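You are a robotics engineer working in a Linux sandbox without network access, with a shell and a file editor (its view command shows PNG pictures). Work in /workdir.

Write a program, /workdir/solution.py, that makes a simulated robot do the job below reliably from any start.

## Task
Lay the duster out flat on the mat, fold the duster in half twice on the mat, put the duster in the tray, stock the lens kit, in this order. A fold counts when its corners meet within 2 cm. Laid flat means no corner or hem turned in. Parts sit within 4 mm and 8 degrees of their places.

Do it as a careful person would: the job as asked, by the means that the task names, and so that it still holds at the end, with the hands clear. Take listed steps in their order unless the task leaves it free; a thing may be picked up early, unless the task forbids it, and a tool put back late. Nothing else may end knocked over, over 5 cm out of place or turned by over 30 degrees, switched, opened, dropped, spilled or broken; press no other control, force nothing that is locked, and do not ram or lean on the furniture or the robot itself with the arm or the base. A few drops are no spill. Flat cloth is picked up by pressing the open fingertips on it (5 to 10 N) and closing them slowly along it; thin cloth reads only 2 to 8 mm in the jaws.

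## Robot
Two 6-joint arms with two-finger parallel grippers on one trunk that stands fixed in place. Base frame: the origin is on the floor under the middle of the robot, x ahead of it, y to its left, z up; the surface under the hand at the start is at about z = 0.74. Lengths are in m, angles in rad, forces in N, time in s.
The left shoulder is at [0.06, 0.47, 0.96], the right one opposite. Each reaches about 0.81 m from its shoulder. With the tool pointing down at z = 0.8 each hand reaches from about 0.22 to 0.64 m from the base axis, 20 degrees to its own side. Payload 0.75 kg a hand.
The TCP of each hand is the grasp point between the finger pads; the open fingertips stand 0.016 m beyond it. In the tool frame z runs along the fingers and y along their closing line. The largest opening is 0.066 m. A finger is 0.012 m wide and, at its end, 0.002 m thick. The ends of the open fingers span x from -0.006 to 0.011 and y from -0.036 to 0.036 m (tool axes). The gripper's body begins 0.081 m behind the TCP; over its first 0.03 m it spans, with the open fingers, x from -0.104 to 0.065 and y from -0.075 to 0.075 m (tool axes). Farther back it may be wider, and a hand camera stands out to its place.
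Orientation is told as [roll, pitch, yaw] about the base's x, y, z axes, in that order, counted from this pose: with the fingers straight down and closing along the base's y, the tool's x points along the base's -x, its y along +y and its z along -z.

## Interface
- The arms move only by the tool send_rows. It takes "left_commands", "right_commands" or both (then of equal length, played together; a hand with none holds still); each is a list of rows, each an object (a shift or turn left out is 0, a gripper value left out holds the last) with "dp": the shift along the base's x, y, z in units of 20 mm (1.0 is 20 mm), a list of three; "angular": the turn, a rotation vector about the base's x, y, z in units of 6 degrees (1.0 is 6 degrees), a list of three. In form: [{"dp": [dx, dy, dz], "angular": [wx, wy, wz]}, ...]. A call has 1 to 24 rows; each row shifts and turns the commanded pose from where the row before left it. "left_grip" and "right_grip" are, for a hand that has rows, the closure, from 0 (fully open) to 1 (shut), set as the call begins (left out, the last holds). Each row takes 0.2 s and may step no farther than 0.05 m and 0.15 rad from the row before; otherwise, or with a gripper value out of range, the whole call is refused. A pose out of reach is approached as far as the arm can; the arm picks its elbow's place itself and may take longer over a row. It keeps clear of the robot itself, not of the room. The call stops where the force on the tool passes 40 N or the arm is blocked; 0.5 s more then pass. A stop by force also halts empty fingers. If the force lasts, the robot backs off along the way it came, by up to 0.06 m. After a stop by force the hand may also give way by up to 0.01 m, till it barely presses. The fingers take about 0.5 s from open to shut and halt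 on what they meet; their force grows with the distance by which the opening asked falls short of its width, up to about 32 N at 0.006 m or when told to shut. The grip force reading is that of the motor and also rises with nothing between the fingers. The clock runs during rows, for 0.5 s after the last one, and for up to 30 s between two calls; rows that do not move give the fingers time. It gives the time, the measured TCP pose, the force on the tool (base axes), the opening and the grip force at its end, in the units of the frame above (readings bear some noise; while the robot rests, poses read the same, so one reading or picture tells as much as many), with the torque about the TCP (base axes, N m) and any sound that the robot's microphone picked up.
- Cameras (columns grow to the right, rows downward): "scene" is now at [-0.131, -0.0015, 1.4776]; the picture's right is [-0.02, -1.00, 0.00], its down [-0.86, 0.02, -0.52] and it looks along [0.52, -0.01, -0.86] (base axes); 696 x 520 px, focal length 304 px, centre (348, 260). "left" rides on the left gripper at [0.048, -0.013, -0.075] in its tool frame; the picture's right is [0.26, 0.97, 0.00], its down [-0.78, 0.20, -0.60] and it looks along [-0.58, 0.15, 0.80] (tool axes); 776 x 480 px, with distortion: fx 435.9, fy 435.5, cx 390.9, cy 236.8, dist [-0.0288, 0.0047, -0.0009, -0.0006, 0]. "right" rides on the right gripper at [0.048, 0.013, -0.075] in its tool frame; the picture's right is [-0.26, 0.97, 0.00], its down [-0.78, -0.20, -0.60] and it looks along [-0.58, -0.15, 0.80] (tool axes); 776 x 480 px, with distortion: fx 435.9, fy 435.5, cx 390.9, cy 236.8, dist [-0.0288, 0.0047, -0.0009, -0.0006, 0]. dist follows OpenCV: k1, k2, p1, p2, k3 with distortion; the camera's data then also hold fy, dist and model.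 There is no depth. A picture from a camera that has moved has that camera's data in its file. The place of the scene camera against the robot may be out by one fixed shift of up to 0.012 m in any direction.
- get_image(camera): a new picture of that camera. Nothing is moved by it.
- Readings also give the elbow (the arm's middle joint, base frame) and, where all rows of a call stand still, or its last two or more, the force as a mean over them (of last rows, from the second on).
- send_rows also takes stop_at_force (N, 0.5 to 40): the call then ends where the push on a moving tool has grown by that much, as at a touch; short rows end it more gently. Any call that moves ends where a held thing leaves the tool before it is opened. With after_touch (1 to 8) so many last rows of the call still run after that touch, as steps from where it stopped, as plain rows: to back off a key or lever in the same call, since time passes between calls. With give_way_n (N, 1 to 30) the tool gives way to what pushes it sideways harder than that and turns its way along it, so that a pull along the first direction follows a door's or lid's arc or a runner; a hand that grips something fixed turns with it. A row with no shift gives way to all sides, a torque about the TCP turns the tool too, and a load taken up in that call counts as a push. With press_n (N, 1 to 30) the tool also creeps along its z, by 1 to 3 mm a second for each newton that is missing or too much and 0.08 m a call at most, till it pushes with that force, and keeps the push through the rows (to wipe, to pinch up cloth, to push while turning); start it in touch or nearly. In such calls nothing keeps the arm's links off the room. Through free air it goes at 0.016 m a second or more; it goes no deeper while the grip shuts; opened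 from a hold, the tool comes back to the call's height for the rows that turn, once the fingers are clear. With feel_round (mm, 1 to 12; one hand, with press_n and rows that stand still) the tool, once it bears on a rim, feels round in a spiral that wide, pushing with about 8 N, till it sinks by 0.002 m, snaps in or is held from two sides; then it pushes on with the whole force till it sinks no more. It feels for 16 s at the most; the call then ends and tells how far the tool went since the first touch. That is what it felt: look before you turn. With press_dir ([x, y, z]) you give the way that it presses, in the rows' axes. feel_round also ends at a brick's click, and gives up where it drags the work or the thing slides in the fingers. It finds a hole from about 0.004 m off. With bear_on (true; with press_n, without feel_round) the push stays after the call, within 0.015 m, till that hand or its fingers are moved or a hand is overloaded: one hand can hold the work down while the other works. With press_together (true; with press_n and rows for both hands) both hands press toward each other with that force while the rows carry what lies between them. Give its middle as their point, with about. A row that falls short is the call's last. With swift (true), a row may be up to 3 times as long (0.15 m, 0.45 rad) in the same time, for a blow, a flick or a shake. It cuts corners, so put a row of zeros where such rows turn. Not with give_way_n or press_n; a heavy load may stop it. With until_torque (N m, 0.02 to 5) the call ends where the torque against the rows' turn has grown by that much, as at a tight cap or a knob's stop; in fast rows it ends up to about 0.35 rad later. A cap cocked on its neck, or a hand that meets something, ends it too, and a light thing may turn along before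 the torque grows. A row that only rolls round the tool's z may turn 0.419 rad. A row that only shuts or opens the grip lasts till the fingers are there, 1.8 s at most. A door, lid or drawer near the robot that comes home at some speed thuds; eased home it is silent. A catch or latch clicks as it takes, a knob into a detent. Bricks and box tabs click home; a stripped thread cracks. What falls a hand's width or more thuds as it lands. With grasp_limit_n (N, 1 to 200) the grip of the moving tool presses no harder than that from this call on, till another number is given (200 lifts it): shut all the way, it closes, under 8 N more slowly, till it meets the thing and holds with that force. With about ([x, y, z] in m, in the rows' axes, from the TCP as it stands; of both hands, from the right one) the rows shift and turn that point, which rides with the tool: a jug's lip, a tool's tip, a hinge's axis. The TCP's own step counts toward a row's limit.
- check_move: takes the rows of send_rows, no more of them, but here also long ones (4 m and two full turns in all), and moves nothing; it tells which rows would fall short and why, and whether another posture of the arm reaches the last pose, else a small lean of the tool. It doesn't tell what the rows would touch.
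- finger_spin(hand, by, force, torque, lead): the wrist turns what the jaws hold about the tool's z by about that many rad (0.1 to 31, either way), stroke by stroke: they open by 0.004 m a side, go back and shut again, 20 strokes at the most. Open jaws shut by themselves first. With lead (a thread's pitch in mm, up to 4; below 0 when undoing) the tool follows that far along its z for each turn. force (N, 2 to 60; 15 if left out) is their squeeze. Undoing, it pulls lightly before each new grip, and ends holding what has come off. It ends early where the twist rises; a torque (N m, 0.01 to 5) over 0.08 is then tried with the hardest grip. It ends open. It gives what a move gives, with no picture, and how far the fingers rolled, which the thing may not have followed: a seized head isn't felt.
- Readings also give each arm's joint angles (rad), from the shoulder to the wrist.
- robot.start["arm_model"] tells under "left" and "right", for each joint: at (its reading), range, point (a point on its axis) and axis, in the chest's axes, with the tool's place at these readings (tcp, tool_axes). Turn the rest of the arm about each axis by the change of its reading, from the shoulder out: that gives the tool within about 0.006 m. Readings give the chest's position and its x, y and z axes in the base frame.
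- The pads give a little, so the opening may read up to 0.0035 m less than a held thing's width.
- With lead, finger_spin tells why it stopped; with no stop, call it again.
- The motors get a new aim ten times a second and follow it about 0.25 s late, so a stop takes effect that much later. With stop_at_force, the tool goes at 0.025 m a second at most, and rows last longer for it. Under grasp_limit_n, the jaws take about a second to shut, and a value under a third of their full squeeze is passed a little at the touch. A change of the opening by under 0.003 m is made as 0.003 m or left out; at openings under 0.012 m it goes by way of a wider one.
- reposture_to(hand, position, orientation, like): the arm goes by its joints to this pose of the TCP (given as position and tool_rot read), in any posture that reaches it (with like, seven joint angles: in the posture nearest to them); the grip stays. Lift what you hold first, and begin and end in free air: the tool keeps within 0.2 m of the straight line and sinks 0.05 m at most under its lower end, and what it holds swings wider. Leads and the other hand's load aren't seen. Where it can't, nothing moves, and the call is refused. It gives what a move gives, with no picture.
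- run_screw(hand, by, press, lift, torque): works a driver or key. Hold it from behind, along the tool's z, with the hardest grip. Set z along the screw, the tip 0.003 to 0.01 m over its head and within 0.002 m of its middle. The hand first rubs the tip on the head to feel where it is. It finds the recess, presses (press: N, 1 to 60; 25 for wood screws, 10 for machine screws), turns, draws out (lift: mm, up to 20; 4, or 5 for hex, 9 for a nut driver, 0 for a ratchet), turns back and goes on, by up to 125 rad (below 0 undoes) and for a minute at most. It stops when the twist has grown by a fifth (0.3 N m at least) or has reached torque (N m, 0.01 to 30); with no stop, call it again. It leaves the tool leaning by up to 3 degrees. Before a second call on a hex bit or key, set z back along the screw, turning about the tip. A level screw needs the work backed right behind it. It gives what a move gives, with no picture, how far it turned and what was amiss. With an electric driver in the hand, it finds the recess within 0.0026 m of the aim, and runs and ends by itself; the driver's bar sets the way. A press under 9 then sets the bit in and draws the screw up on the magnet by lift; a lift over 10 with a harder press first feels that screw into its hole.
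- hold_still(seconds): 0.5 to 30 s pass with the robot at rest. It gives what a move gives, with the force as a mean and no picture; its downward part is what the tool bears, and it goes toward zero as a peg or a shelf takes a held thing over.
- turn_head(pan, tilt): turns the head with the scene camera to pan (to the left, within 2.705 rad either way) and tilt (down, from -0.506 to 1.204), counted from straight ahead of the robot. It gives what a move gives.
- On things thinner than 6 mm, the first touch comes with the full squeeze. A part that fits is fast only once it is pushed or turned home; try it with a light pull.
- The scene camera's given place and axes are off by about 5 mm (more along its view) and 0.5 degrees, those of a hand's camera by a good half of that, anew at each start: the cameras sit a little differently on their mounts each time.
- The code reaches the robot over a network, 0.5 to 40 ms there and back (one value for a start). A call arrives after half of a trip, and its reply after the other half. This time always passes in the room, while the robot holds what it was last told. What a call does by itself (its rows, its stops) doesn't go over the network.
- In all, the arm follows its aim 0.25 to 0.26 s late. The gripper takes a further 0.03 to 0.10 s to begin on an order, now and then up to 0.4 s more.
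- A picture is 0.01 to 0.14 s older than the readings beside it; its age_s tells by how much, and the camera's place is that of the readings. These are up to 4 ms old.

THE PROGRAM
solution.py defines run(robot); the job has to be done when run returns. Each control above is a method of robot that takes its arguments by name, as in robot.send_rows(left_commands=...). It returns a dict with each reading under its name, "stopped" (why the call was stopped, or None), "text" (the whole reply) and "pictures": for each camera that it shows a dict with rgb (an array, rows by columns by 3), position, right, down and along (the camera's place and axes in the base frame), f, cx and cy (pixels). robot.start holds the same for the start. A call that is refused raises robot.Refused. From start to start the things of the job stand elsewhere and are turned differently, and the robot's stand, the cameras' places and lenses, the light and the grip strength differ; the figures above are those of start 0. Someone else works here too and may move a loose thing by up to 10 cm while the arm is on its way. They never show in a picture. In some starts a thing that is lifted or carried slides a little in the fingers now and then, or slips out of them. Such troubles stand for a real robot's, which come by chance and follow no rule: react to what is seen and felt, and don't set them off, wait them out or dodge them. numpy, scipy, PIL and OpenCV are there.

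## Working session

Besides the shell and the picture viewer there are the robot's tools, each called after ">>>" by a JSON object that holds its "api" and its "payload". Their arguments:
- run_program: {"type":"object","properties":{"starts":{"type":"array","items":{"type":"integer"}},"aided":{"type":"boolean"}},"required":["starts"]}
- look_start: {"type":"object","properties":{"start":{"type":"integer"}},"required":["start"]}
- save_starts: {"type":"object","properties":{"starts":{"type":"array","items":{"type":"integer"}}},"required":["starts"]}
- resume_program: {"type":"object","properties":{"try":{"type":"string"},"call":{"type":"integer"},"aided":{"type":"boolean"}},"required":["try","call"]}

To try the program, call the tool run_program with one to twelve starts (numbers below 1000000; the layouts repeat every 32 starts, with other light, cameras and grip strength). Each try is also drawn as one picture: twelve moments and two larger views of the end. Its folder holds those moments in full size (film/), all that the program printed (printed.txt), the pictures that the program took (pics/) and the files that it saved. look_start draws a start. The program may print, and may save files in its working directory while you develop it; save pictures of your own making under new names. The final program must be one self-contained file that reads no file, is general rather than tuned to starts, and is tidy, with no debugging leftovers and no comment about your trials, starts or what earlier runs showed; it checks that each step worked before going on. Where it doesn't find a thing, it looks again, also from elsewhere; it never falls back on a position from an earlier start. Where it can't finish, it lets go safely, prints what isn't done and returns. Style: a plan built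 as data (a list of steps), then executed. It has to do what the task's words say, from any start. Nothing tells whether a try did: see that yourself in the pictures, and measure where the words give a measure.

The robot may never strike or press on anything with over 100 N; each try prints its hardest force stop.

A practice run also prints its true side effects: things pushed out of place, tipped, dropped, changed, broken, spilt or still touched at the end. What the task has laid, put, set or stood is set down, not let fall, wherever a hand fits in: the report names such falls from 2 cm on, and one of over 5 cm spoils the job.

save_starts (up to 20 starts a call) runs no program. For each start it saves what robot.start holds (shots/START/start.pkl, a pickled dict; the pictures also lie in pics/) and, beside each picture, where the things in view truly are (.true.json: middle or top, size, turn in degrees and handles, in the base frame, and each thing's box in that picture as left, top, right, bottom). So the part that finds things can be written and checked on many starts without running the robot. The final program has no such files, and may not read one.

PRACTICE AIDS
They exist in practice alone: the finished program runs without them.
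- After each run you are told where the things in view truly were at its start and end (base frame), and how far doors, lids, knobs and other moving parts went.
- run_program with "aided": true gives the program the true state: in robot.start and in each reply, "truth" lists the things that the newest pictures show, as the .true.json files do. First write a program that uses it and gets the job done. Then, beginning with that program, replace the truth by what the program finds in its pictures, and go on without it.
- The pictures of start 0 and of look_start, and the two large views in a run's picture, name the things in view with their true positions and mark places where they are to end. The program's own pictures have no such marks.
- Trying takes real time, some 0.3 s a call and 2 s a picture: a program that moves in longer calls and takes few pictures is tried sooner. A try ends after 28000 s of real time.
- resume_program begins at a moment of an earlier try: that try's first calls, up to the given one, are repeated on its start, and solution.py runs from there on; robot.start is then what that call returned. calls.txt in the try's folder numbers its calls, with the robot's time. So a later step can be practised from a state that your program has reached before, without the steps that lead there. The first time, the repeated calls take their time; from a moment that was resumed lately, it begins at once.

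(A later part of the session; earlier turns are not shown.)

View /workdir/pics/a.png

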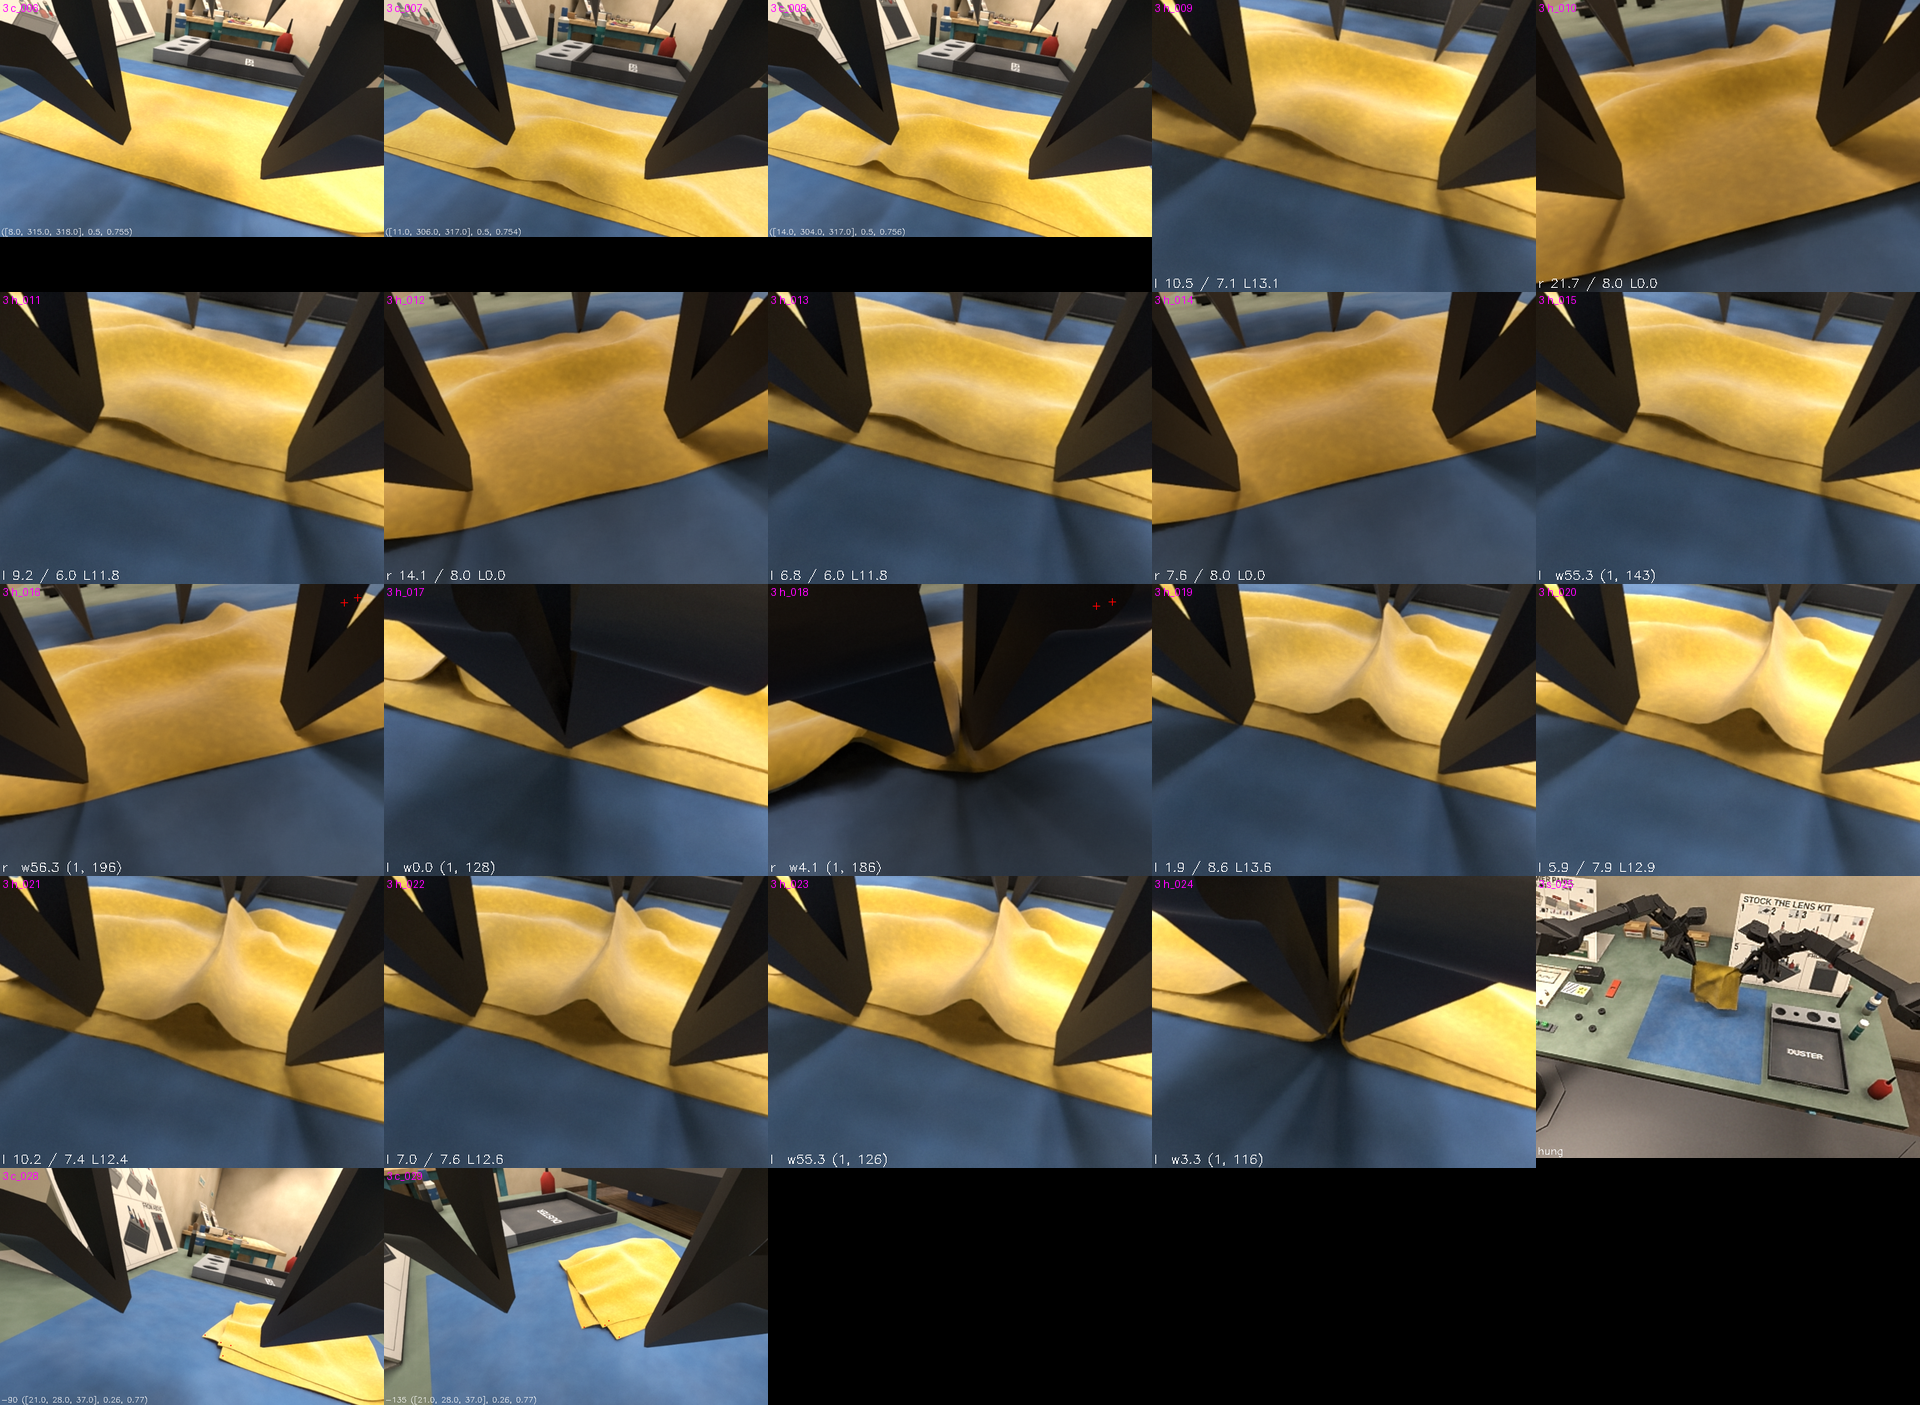

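```bash
cd /workdir; grep -H "^FOLD_OPENING" /tmp/src_bak*/60_fold.py; for n in 067 069 070 071 072 083; do ls runs/${n}_start*/ -d | head -1; f=$(ls runs/${n}_start*/*.py 2>/dev/null | head -1); [ -n "$f" ] && grep -h "^FOLD_OPENING" $f; done; ls runs/072_start3 | grep -v png | head; cat dev/p1.py dev/w5.py | cut -c1-220; cat dev/f1.py dev/f2.py | cut -c1-200
```

```text
/tmp/src_bak_a/60_fold.py:FOLD_OPENING = 0.056
/tmp/src_bak_b/60_fold.py:FOLD_OPENING = 0.056
/tmp/src_bak_c/60_fold.py:FOLD_OPENING = 0.056
/tmp/src_bak_d/60_fold.py:FOLD_OPENING = 0.056
/tmp/src_bak_e/60_fold.py:FOLD_OPENING = 0.056
/tmp/src_bak_f/60_fold.py:FOLD_OPENING = 0.056
/tmp/src_bak_g/60_fold.py:FOLD_OPENING = 0.04
/tmp/src_bak_h/60_fold.py:FOLD_OPENING = 0.056
runs/067_start0/
FOLD_OPENING = 0.056
runs/069_start0/
FOLD_OPENING = 0.056
runs/070_start0/
FOLD_OPENING = 0.056
runs/071_start0/
FOLD_OPENING = 0.056
runs/072_start0/
FOLD_OPENING = 0.056
runs/083_start35/
FOLD_OPENING = 0.056
cal.pkl
calls.txt
film
log.txt
pics
printed.txt
solution.py
MAXCALLS[0]=400
def trial(rig,x,y,w,tilt,limit,force,yaw=90):
    h='left'; P=dict(PRESS,press_n=force)
    rig.look('scene'); c=own(); L=c[np.argsort(-c[:,1])[:2]]; mid=L.mean(0)
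    touch_down(rig,{h:mid[:2]+[x+0.002,0.002-y]},{h:(yaw,tilt)},w,(0.004,0.002))
    if force!=7: rig.stay([h],rows=3,**P)
    rig.look('scene'); c0=own(); idx=np.argsort(-c0[:,1])[:2]; idx=idx[np.argsort(-c0[idx,0])]; t0=rig.tips(h); r0=roll_of(rig,h); lop=lopsided(rig,h); tt=rig.state['time']
    rig.stay([h],grip={h:w-0.026},grasp_limit_n=limit,**P); tt=rig.state['time']-tt
    hp(rig,h,f'w{w} t{tilt} l{limit} f{force}'); rig.look('scene'); d=((own()-c0)[idx]*1000).round().astype(int)
    log('R',f'w{w} t{tilt} l{limit} f{force} off {(t0[0]-c0[idx,0].mean())*1000:.0f} roll {r0:.1f}>{roll_of(rig,h):.1f} lop {lop:.1f} z {t0[2]:.4f} dt {tt:.1f} drift {((rig.tips(h)-t0)*1000).round(1).tolist()} far {d[0].
    rig.stay([h],grip={h:w+0.006},grasp_limit_n=200,rows=2,**P)
    rig.shift({h:0.03*UP}); rig.look('scene'); log('R    back',((own()-c0)[idx]*1000).round().astype(int).tolist())
def run(robot):
    rig,mat=resumed(robot); rig.look('scene'); log('R C0',own())
    rig.move({'left':tips_at((0.44,0.23),0.83,90,10)})
    for w,tilt,limit,force in [(0.044,10,30,7),(0.044,10,4,7),(0.044,0,30,7),(0.044,0,4,7),(0.044,10,30,16),(0.044,10,4,3),(0.056,10,30,7),(0.056,10,4,7),(0.056,0,4,7),(0.036,10,4,7),(0.044,25,4,7)]:
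        trial(rig,0,0.011,w,tilt,limit,force)
MAXCALLS[0]=120
def rel(c0): return ((own()-c0)*1000).round().astype(int).tolist()
def trial(rig,x,y0,roll,force,w,d,tilt):
    h='left'; W=(0,np.hypot(tilt,roll),heading([tilt,-roll])); name=f'r{roll} f{force} w{w} d{d} t{tilt}'
    b=border_in(look_closely(rig,{h:np.array([x,y0])},{h:(0,10)})[h],np.array([x,y0]),towards(90))
    touch_down(rig,{h:b+[0,w/2-d]},{h:W},w,0.002); P=dict(PRESS,press_n=force)
    rig.stay([h],rows=3,**P); hp(rig,h,name); c0=own(); log('R',name,'roll',roll_of(rig,h),rig.tips(h),rig.force(h))
    rig.shift({h:np.array([0,-(w/2-0.004),0])},rows=4,grip={h:0},grasp_limit_n=30,**P); rig.stay([h],**P); hp(rig,h,'shut'); log('R shut',rel(c0),rig.width(h),roll_of(rig,h),rig.tips(h))
    rig.shift({h:0.03*UP},grasp_limit_n=200); hp(rig,h,'lift'); log('R lift',rel(c0),rig.width(h))
    rig.shift({h:np.array([0,0.012,-0.02])}); rig.stay([h],grip={h:0.04}); rig.shift({h:0.03*UP}); hp(rig,h,'free'); log('R free',rel(c0))
def run(robot):
    rig,mat=resumed(robot); sheet=sheet_seen(rig,mat,'once'); log('R C0',own()); y0=sheet.corners[[0,3],1].mean()
    trial(rig,0.32,y0,6,10,0.032,0.024,0)
    trial(rig,0.55,y0,3,16,0.032,0.024,0)
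    trial(rig,0.40,y0,10,10,0.032,0.024,0)
    trial(rig,0.48,y0,6,16,0.05,0.04,0)
import sys,re,ast,glob,numpy as np
from numpy.linalg import norm
I=lambda a:(np.array(a)*1000).round().astype(int).tolist()
for run in sys.argv[1:]:
  for f in sorted(glob.glob(f'/workdir/runs/{run}_start*/log.txt')):
    on=False
    for l in open(f):
        if l.startswith('STEP'): on='once' in l; c0=None; out=[f.split('/')[-2]]; tips={}
        if not on: continue
        m=re.search(r'\[\[[-\d., ]+\](, \[[-\d., ]+\]){3}\]',l)
        if not m or not l.startswith(('TOP before','SHUT','HUNG','DOWN','TOP doubled')): continue
        c=np.array(ast.literal_eval(m[0]))
        if c0 is None:
            c0=c; o=[np.argmax(c[:,:2]@d) for d in ([1,1],[-1,1],[1,-1],[-1,-1])]; out.append('open '+re.search(r'\]\], ([\d.]+)',l)[1]); continue
        c=c[o]
        if l.startswith('SHUT'):
            h=l.split()[2]; t=np.array(ast.literal_eval(re.search(r'\[[-\d., ]+\]',l)[0])); k=0 if h=='left' else 2
            out.append(f"{h[0]} w{float(l.split()[3])*1000:.1f} far/near {I(norm(c[k:k+2,:2]-t[:2],axis=1))} mid0 {I(t[0]-c0[o][k:k+2,0].mean())}")
        elif l.startswith('HUNG'): out.append(f'hung dz {I([c[0,2]-c[1,2],c[2,2]-c[3,2]])} dx {I([c[0,0]-c[1,0],c[2,0]-c[3,0]])}')
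        elif l.startswith('TOP'): out.append(f'end {I(c[0]-c[1])} {I(c[2]-c[3])}'); print(' | '.join(out)); on=False
import sys,re,ast,glob,numpy as np
for f in sorted(glob.glob(f'/workdir/runs/{sys.argv[1]}_start*/log.txt')):
    L=open(f).read().split('\n'); on=False
    for l in L:
        if l.startswith('STEP'):
            on='again' in l; c0=None
            if on: print('==',f.split('/')[-2])
        if not on: continue
        m=re.search(r'\[\[[-\d., ]+\](, \[[-\d., ]+\]){3}\]',l)
        if not m or not l.startswith(('TOP once','SHUT','SLID','HUNG','DOWN','LIFT')): continue
        c=np.array(ast.literal_eval(m[0]))
        if c0 is None:
            c0=c; far=np.argsort(-c[:,0])[:2]; near=np.argsort(c[:,0])[:2]
            far=far[np.argsort(c[far,2])]; near=np.array([k for a in far for k in near if abs(a-k)%2==1 and a+k!=3 or 0]) if 0 else near[np.argsort(c[near,2])]
            order=[far[0],near[0],far[1],near[1]]; print('  order',order,'start',((c[order]-[c[:,0].mean(),c[:,1].mean(),0.741])*1000).round().astype(int).tolist()); continue
        if l.startswith(('HUNG','DOWN')): print('  ',l[:4],((c[order]-c.mean(0))*1000).round().astype(int).tolist())
        else: print('  ',l[:15].split('[')[0],((c-c0)[order,:2]*1000).round().astype(int).tolist())
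```

```bash
cd /workdir; ls; wc -l src/*; cat build.sh; cat src/00* src/05* src/10*
```

```text
__pycache__
build.sh
dev
pics
runs
shots
solution.py
src
start0
    79 src/05_dev.py
   135 src/10_geometry.py
   161 src/20_pictures.py
    54 src/25_fitting.py
   200 src/30_arms.py
   279 src/40_pinch.py
   434 src/50_spread.py
   227 src/60_fold.py
   175 src/75_kitsight.py
   251 src/80_kit.py
    47 src/85_tray.py
    58 src/90_plan.py
  2100 total
#!/bin/bash
# usage: build.sh [extra files] : development build
cd /workdir; cat src/05_dev.py src/[1-9]*.py "$@" > solution.py; echo; echo 'run = dev(run)' >> solution.py; python3 -m py_compile solution.py && echo built
import time, pickle, traceback
import numpy as np, cv2
_T0=time.time(); _log=open('log.txt','w'); _N=[0]; TRUTH={}; _calls=[0]; MAXCALLS=[150]
def _f(x):
    if isinstance(x,np.ndarray): return np.round(x,3).tolist()
    if isinstance(x,(float,np.floating)): return round(float(x),4)
    if isinstance(x,(list,tuple)): return [_f(y) for y in x]
    if isinstance(x,dict): return {k:_f(y) for k,y in x.items()}
    return x
def log(*a): print(*[_f(x) for x in a],file=_log,flush=True)
def show(rig,hands):
    L=rig.state
    log('  >',_calls[0],L['time'],*[f"{h[0]} {_f(rig.pose(h)[:3])} {rig.pose(h)[3:].round().astype(int).tolist()} F{L[h+'_contact_force']} w{L[h+'_width']}/{L[h+'_grip_force']}" for h in hands],(L['stopped'] or '')[:100],'SHORT '+L['text'][L['text'].find('short by')-90:][:160].replace('\n',' ') if 'short by' in L['text'] else '')
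def save(name,rgb,marks=(),text='',scale=1):
    im=cv2.resize(np.ascontiguousarray(rgb),None,fx=scale,fy=scale,interpolation=cv2.INTER_CUBIC)
    for i,m in enumerate(marks):
        if np.abs(m).max()<1e4: cv2.drawMarker(im,tuple(int(round((v+0.5)*scale)) for v in m),[(255,0,255),(0,255,0),(255,0,0),(0,255,255)][i%4],0,9,1)
    if im.shape[:2]==(480,776): im=np.ascontiguousarray(im[::-1,::-1])
    cv2.putText(im,text,(2,im.shape[0]-6),0,0.5,(255,255,255))
    _N[0]+=1; cv2.imwrite(f'{name}_{_N[0]:03d}.png',im[...,::-1]); log('  pic',f'{name}_{_N[0]:03d}',text,'rt',round(time.time()-_T0))
def dump(name,obj): pickle.dump(obj,open(f'{name}_{_N[0]:03d}_{_calls[0]}.pkl','wb'))
class Spy:
    def __init__(s,r): s._r=r; s.start=r.start; s.Refused=r.Refused; s._t(r.start)
    def _t(s,o):
        for t in o.get('truth') or []: TRUTH[t['name']+('2' if t['name']=='tray' and 'top' in t else '')]=t
    def __getattr__(s,k):
        def f(**kw):
            _calls[0]+=1; assert _calls[0]<MAXCALLS[0],'too many calls'; o=getattr(s._r,k)(**kw); s._t(o); return o
        return f
def dev(fn):
    def run(robot):
        try: fn(Spy(robot))
        except Exception: log(traceback.format_exc()); print('EXC')
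    return run
def own(): return np.array(TRUTH['duster']['own_corners']) if 'duster' in TRUTH else np.zeros((0,3))
def off_corner(p):
    c=own()
    if not len(c): return None
    d=np.linalg.norm(c[:,:len(p)]-p,axis=1); return (int(d.argmin()),round(d.min()*1000))
def hp(rig,h,text=''):
    v=rig.look(h); p,a=rig.tool(h); w=rig.width(h)/2; im=v.rgb.copy()
    for c in own(): cv2.drawMarker(im,tuple(int(x) for x in np.clip(v.project(c),-999,999)),(255,0,0),0,9,1)
    save('h',np.ascontiguousarray(im[::-1,::-1][130:480,160:620]),text=f"{h[0]} {text} w{rig.width(h)*1000:.1f} {off_corner(rig.tips(h))}")
def vp(view,chart,text,marks=()):
    im=chart.rgb.copy(); t=TRUTH.get('duster')
    for i,c in enumerate(own()): cv2.circle(im,tuple(int(round(x)) for x in chart.pixels(view.on_plane(view.project(c)))),2,(255,0,0),-1)
    log('TOP',text,t and (t['own_corners'],t['lies_open'],t['top_z']))
    save('v',im,[chart.pixels(m) for m in marks],f"{text} {t and t['lies_open']}")
def _dots(v,pts,im,col):
    for q in v.project(np.array(pts)): cv2.circle(im,tuple(np.clip(q,-999,1999).round().astype(int).tolist()),1,col,-1)
def kp(v,p,foot,axis,text):
    im=(255*(v.rgb/255.)**0.7).astype(np.uint8); front,side,d,h=[a[0] for a in facing(v,foot[None],axis[None])]
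    z,r,sl,_=p.slices(0.004).T; g=np.arccos(np.clip((r+sl*(h-z))/d,-1,1))
    pts=[foot+zz*axis+rr*(np.cos(a)*front+np.sin(a)*side) for sg in (1,-1) for zz,rr,a in zip(z,r,sg*g)]
    pts+=[foot+zz*axis+rr*(np.cos(a)*front+np.sin(a)*side) for zz,rr in [(0,p.radius)]+[(b[0],b[2]) for b in p.bands] for a in np.linspace(-1.1,1.1,7)]
    _dots(v,pts,im,(0,255,0)); save('k',im,text=text); log('KP',p.name,text)
def kr(v,rack,text):
    im=v.rgb.copy(); _dots(v,placed(rack_edges(0),rack)[0],im,(255,0,255)); save('k',im,text=text); log('KR',rack,text)
def true_gap(p):
    if p.name not in TRUTH or 'tray' not in TRUTH: return None
    tr=TRUTH['tray']; yaw=tr['yaw']+90; r0=np.r_[np.array(tr['centre'][:2])+0.108*towards(yaw),RACK_TOP,yaw]; t=TRUTH[p.name]
    return ((hole_of(p,r0)-np.r_[t['centre'][:2],t['foot_top_z'][0]])*1000).round(),t['tilt']
def sv(rig,t=''): save('s',rig.look('scene').rgb[120:400,200:580],scale=1.5,text=t)
def spread_of():
    c=own()
    if not len(c): return None
    return (np.linalg.norm(c[:,None,:2]-c[:,:2],axis=2).max()*1000).round(), ((c-[*c[0,:2],TABLE])*1000).round().astype(int).tolist()
def gaps():
    c=own()
    if not len(c): return None
    d=np.linalg.norm(c[:,None,:2]-c[:,:2],axis=2); return (np.sort(d,axis=1)[:,1:].max(0)*1000).round().tolist(), TRUTH['duster']['lies_open'], TRUTH['duster']['top_z']
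def sv2(rig,t=''): save('s',rig.look('scene').rgb[0:360,170:530],text=t)
def closeups(rig,mat):
    sh=sheet_seen(rig,mat,'pre'); c=sh.corners[0]; out=[]
    for yaw,tilt in [(-90,35),(-135,35)]:
        if wrist_for('left',c,yaw,0,tilt) is None and yaw==-135: tilt=15
        v=look_closely(rig,{'left':c},{'left':(yaw,tilt)})['left']; out.append((v.rgb,v.position,v.axes,v.lens,v.distortion))
        im=v.rgb.copy(); _dots(v,own(),im,(255,0,0)); save('c',im,text=f'{yaw} {gaps()}')
    dump('close',(out,own(),sh.corners))
"""Spread the duster, fold it twice, lay it in the tray and stock the lens kit.

Lengths are in metres, angles in degrees, places in the base frame.  A hand's
pose is (x, y, z, yaw, lean_x, lean_y): the jaws close at right angles to the
heading yaw, and the fingers lean from straight down towards (lean_x, lean_y).
"""
from dataclasses import dataclass
from functools import partial
from itertools import permutations

import cv2
import numpy as np
from numpy.linalg import norm
from scipy.ndimage import gaussian_filter1d, minimum_filter1d
from scipy.optimize import least_squares
from scipy.spatial.transform import Rotation

HANDS = ("left", "right")
SIDE_OF = {"left": 1, "right": -1}
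SHOULDER = {"left": np.array([0.06, 0.47, 0.96]), "right": np.array([0.06, -0.47, 0.96])}
UPPER_ARM, FOREARM, WRIST_TO_TCP = 0.3059, 0.3, 0.2
FINGERTIP, FULL_OPENING = 0.016, 0.066
PARKED = {"left": (0.25, 0.45, 1.05, -10, 10, 0), "right": (0.25, -0.33, 1.05, 30, 9, 5)}
POSE_SCALE = np.array([1, 1, 1, 0.002, 0.002, 0.002])
UP = np.array([0.0, 0.0, 1.0])
FINGERS_DOWN = np.diag([-1.0, 1.0, -1.0])

TABLE = 0.741
MAT_HALF = np.array([0.19, 0.20])
SIDE = 0.316


class Failed(Exception):
    """A step could not be done."""


# ---------------------------------------------------------------- geometry

def unit(v):
    return np.asarray(v, float) / norm(v)


def heading(v):
    return np.degrees(np.arctan2(v[1], v[0]))


def towards(angle):
    return np.array([np.cos(np.radians(angle)), np.sin(np.radians(angle))])


def wrap(angle):
    return (angle + 180) % 360 - 180


def at(p, z):
    return np.array([p[0], p[1], z], float)


def bearing(hand, p):
    return heading((p[0] - SHOULDER[hand][0], p[1] - SHOULDER[hand][1]))


def turn(rotvec):
    return Rotation.from_rotvec(rotvec).as_matrix()


def turn_between(a, b):
    return Rotation.from_matrix(b @ a.T).as_rotvec()


def leaning(lean_x, lean_y):
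    return turn(np.radians([lean_y, -lean_x, 0]))


def tool_axes(yaw, lean_x, lean_y):
    return leaning(lean_x, lean_y) @ turn(UP * np.radians(yaw)) @ FINGERS_DOWN


def lowest_edge(axes):
    """Where the fingertips first meet the table, from the TCP."""
    return axes @ [np.interp(-axes[2, 0], [-0.15, 0.15], [-0.003, 0.0075]), 0, FINGERTIP]


def tips_at(p, z, yaw, tilt=0, lean=None):
    """The pose with the fingertips over p at height z, tilted towards the heading lean (or yaw)."""
    wrist = np.r_[yaw, tilt * towards(yaw if lean is None else lean)]
    return np.r_[at(p, z) - lowest_edge(tool_axes(*wrist)), wrist]


def posture(hand, p, axes):
    """Joint angles (rad) for a pose, and the tool's twist per radian of each joint."""
    shoulder, along = SHOULDER[hand], axes[:, 2]
    wrist = p - WRIST_TO_TCP * along
    span = wrist - shoulder
    length = np.clip(norm(span), 0.05, UPPER_ARM + FOREARM - 1e-4)
    outward = unit(at(span, 0))
    sideways = np.cross(UP, outward)
    lean = np.arctan2(span @ outward, span[2]) - np.arccos(
        (UPPER_ARM ** 2 + length ** 2 - FOREARM ** 2) / (2 * UPPER_ARM * length))
    bend = np.arccos((length ** 2 - UPPER_ARM ** 2 - FOREARM ** 2) / (2 * UPPER_ARM * FOREARM))
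    elbow = shoulder + UPPER_ARM * (outward * np.sin(lean) + UP * np.cos(lean))
    forearm = outward * np.sin(lean + bend) + UP * np.cos(lean + bend)
    hinge = unit(np.cross(forearm, along) + 1e-9)
    angles = np.array([
        np.arctan2(span[1], span[0]), lean, bend,
        np.arctan2(sideways @ along, np.cross(sideways, forearm) @ along),
        np.arccos(np.clip(forearm @ along, -1, 1)),
        np.arctan2(np.cross(hinge, axes[:, 1]) @ along, hinge @ axes[:, 1])])
    about = np.array([UP, sideways, sideways, forearm, hinge, along])
    levers = p - np.array([shoulder, shoulder, elbow, wrist, wrist, wrist])
    return angles, np.c_[about, np.cross(about, levers)].T


def reachable(hand, pose, least_bend=0.4):
    """Whether a pose keeps clear of joint limits, full stretch and a straight wrist."""
    angles, _ = posture(hand, np.asarray(pose[:3], float), tool_axes(*pose[3:]))
    roll = 2.7 if pose[2] > 0.9 else 1.5
    return bool(np.all(angles > [-1.7, -1.5, least_bend, -roll, 0.22, -2.85])
                and np.all(angles < [1.7, 1.37, 2.45, roll, 2.05, 2.85]))


def leant(pose, lean):
    """The pose with that much more lean, turned about the fingertips."""
    wrist = pose[3:] + np.r_[0, lean]
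    return np.r_[pose[:3] + FINGERTIP * (tool_axes(*pose[3:]) - tool_axes(*wrist))[:, 2], wrist]


def within_reach(hand, pose):
    """The pose with the least added lean at which it is reachable; high up, with room to spare."""
    outward = towards(bearing(hand, pose))
    for least_bend in (np.interp(pose[2], [0.83, 0.95], [0.4, 0.75]), 0.55, 0.4, 0.25):
        for extra in sorted(range(-40, 82, 2), key=abs):
            if reachable(hand, leant(pose, extra * outward), least_bend):
                return leant(pose, extra * outward)
    return posecat: 'src/00*': No such file or directory
```

```bash
cd /workdir; cat src/20* src/25*
```

```text
# ---------------------------------------------------------------- pictures

@dataclass
class View:
    """A picture with its camera; the columns of axes are right, down and along."""
    rgb: np.ndarray
    position: np.ndarray
    axes: np.ndarray
    lens: np.ndarray
    distortion: np.ndarray

    @classmethod
    def of(cls, picture):
        lens = [[picture["f"], 0, picture["cx"] - 0.5],
                [0, picture.get("fy", picture["f"]), picture["cy"] - 0.5], [0, 0, 1]]
        return cls(np.ascontiguousarray(picture["rgb"]), np.array(picture["position"], float),
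                   np.column_stack([picture["right"], picture["down"], picture["along"]]),
                   np.array(lens, float), np.array(picture.get("dist", np.zeros(5)), float))

    def moved(self, twist, pivot):
        rotation = turn(twist[:3])
        return View(self.rgb, pivot + twist[3:] + rotation @ (self.position - pivot),
                    rotation @ self.axes, self.lens, self.distortion)

    def in_frame(self, origin, axes):
        return View(self.rgb, (self.position - origin) @ axes, axes.T @ self.axes, self.lens, self.distortion)

    def project(self, points):
        local = (np.asarray(points, float) - self.position) @ self.axes
        depth = np.maximum(local[..., 2], 1e-4)
        x, y = local[..., 0] / depth, local[..., 1] / depth
        k1, k2, p1, p2, k3 = self.distortion
        r2 = np.minimum(x * x + y * y, 3)
        gain = 1 + r2 * (k1 + r2 * (k2 + r2 * k3))
        x, y = (x * gain + 2 * p1 * x * y + p2 * (r2 + 2 * x * x),
                y * gain + 2 * p2 * x * y + p1 * (r2 + 2 * y * y))
        return np.stack([x, y], -1) * self.lens.diagonal()[:2] + self.lens[:2, 2]

    def rays(self, pixels):
        pixels = np.asarray(pixels, float)
        flat = cv2.undistortPoints(pixels.reshape(-1, 1, 2), self.lens, self.distortion)
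        return flat.reshape(pixels.shape) @ self.axes[:, :2].T + self.axes[:, 2]

    def on_plane(self, pixels, z=TABLE):
        rays = self.rays(pixels)
        return self.position + rays * (z - self.position[2]) / rays[..., 2:]

    def from_above(self, centre, half, cell, z=TABLE):
        """The plane at height z round centre, as a map with +x up and +y to the left."""
        steps = half - (np.arange(round(2 * half / cell)) + 0.5) * cell
        grid = np.stack(np.broadcast_arrays(centre[0] + steps[:, None], centre[1] + steps, z), -1)
        pixels = np.clip(self.project(grid), -1e4, 1e4).astype(np.float32)
        return Map(cv2.remap(self.rgb, pixels[..., 0], pixels[..., 1], cv2.INTER_CUBIC),
                   np.asarray(centre[:2]) + half - cell / 2, cell)


@dataclass
class Map:
    rgb: np.ndarray
    origin: np.ndarray
    cell: float

    def places(self, pixels):
        return self.origin - np.asarray(pixels)[..., ::-1] * self.cell

    def pixels(self, places):
        return ((self.origin - np.asarray(places)[..., :2]) / self.cell)[..., ::-1]


def channels(rgb):
    return cv2.split(cv2.GaussianBlur(rgb, (0, 0), 0.8).astype(np.float32) + 1)


def grown(mask, size):
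    return cv2.dilate(mask.astype(np.uint8), np.ones((size, size))) > 0


def opened(mask, size):
    return cv2.morphologyEx(mask.astype(np.uint8), cv2.MORPH_OPEN, np.ones((size, size))) > 0


def largest(mask):
    count, labels, stats, _ = cv2.connectedComponentsWithStats(mask.astype(np.uint8))
    return labels == 1 + np.argmax(stats[1:, 4]) if count > 1 else mask


def pixels_of(mask):
    return np.argwhere(mask)[:, ::-1].astype(float)


def sample(mask, pixels):
    """The mask's values at these pixels; False outside the picture."""
    columns, rows = np.moveaxis(np.clip(np.round(pixels), -1, mask.shape[::-1]).astype(int) + 1, -1, 0)
    return np.pad(mask, 1)[rows, columns]


def duster_mask(rgb):
    r, g, b = channels(rgb)
    return (r - b > 0.30 * r) & (r > g) & (g > 0.62 * r) & (g - b > 0.2 * r) & (r > 50)


def yellower_than_walls(rgb):
    """The duster against the room, whose walls take on the camera's colour cast."""
    r, g, b = channels(rgb)
    yellow = (g - b) / (g + b + 20)
    warm = (r > 0.98 * g) & (g > 0.62 * r)
    return warm & (yellow > np.percentile(yellow[warm & (g > 45)], 35) + 0.12)


@dataclass
class Tip:
    """A convex corner of the cloth's outline."""
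    point: np.ndarray
    outward: np.ndarray
    angle: float


def outline_of(chart, mask, spacing=0.002):
    """The mask's outer border as evenly spaced places."""
    contours, _ = cv2.findContours(mask.astype(np.uint8), cv2.RETR_EXTERNAL, cv2.CHAIN_APPROX_NONE)
    border = chart.places(max(contours, key=len)[:, 0])
    border = gaussian_filter1d(border, 1.5, axis=0, mode="wrap")
    border = np.vstack([border, border[:1]])
    along = np.r_[0, np.cumsum(norm(np.diff(border, axis=0), axis=1))]
    even = np.arange(0, along[-1], spacing)
    return np.column_stack([np.interp(even, along, coordinate) for coordinate in border.T])


def tips_of(outline, arm=13, bluntest=140):
    """The corners of an outline, each measured between the points arm steps before and after it."""
    before, after = np.roll(outline, arm, 0) - outline, np.roll(outline, -arm, 0) - outline
    sense = np.sign(cv2.contourArea(outline.astype(np.float32), oriented=True))
    angles = sense * (heading(before.T) - heading(after.T)) % 360
    sharpest = minimum_filter1d(angles, arm + 1, mode="wrap")
    return [Tip(outline[i], -unit(unit(before[i]) + unit(after[i])), angles[i])
            for i in np.flatnonzero((angles == sharpest) & (angles < bluntest))]


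def mat_mask(rgb):
    r, g, b = channels(rgb)
    return largest(opened((b > 1.08 * g) & (b > 1.3 * r) & (b > 50), 3))


def mat_border(rgb):
    """Pixels where the mat meets the bare table."""
    r, g, b = channels(rgb)
    mat = mat_mask(rgb)
    bare = opened((g > 1.03 * b) & (g > 0.97 * r) & (g > 60), 5)
    border = mat & grown(~mat, 3) & grown(bare, 9) & ~grown(duster_mask(rgb), 17)
    pixels = pixels_of(border)
    return pixels[::max(1, len(pixels) // 150)]


def off_border(view, pixels, mat):
    """How far, in pixels, seen points are from the mat's outline."""
    points = view.on_plane(pixels)
    gap = np.max(np.abs(points[:, :2] - mat) - MAT_HALF, axis=1)
    sight = points - view.position
    return gap * view.lens[0, 0] * -sight[:, 2] / np.sum(sight ** 2, axis=1)


# ---------------------------------------------------------------- fitting shapes to pictures

def log_colours(view, blur=0.8):
    return np.log(cv2.GaussianBlur(view.rgb.astype(np.float32), (0, 0), blur) + 12)


def read_at(picture, view, points):
    """The picture's values where it shows these points; not a number outside it."""
    pixels = np.clip(view.project(points), -1e4, 1e4).astype(np.float32).reshape(len(points), -1, 2)
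    values = cv2.remap(picture, pixels[..., 0], pixels[..., 1], cv2.INTER_LINEAR, borderValue=[np.nan] * 4)
    return values.reshape(points.shape[:-1] + picture.shape[2:])


def grid_round(centre, half, step):
    lines = [middle + np.arange(-reach, reach + pace / 2, pace) for middle, reach, pace in zip(centre, half, step)]
    return np.stack(np.meshgrid(*lines), -1).reshape(-1, len(centre))


def fit(score, guess, spread, blurs):
    """The values near a guess that score best, and their score.

    Ever closer swarms of values are tried; score also takes the width of the edges that it is to look for.
    """
    random = np.random.default_rng(0)
    middle, scatter = np.zeros(len(guess)), np.eye(len(guess))
    for blur in np.geomspace(*blurs, 14):
        tries = random.multivariate_normal(middle, scatter, 300)
        scores = score(guess + tries * spread, blur) - 0.004 * np.sum(tries ** 2, axis=1)
        best = tries[np.argsort(-scores)[:40]]
        scatter = 0.3 * scatter + 0.7 * (best - middle).T @ (best - middle) / len(best)
        middle = best.mean(0)
    found = guess + middle * spread
    return found, score(found[None], blurs[1])[0]


FINGER_EDGES = [((0.0146, 0.045, -0.0135), (0.0075, 0.0353, 0.0165), (1, 0, 0.6)),
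                ((0.0075, 0.0333, 0.0165), (-0.0023, 0.0333, 0.0165), (0, -1, 0)),
                ((-0.0023, 0.0333, 0.0165), (-0.0076, 0.0333, -0.0135), (0, -1, 0))]


def camera_offset(views):
    """How far a hand's camera sits from its given place, by the open fingers in views in the tool's frame."""
    light = np.max([log_colours(view).mean(2) for view in views], axis=0)
    points = np.vstack([np.linspace(start, end, 13)[1:-1] for start, end, _ in FINGER_EDGES])
    outward = np.repeat([way for _, _, way in FINGER_EDGES], 11, axis=0)
    points, outward = (np.vstack([one, one * [1, -1, 1]]) for one in (points, outward))

    def score(offsets, blur):
        outside, inside = (read_at(light, views[0], points - offsets[:, None] + way * blur * outward) for way in (1, -1))
        return np.nan_to_num((outside - inside) / (np.abs(outside - inside) + 0.3)).mean(1)

    return fit(score, np.zeros(3), np.full(3, 0.004), (0.003, 0.0003))[0]
```

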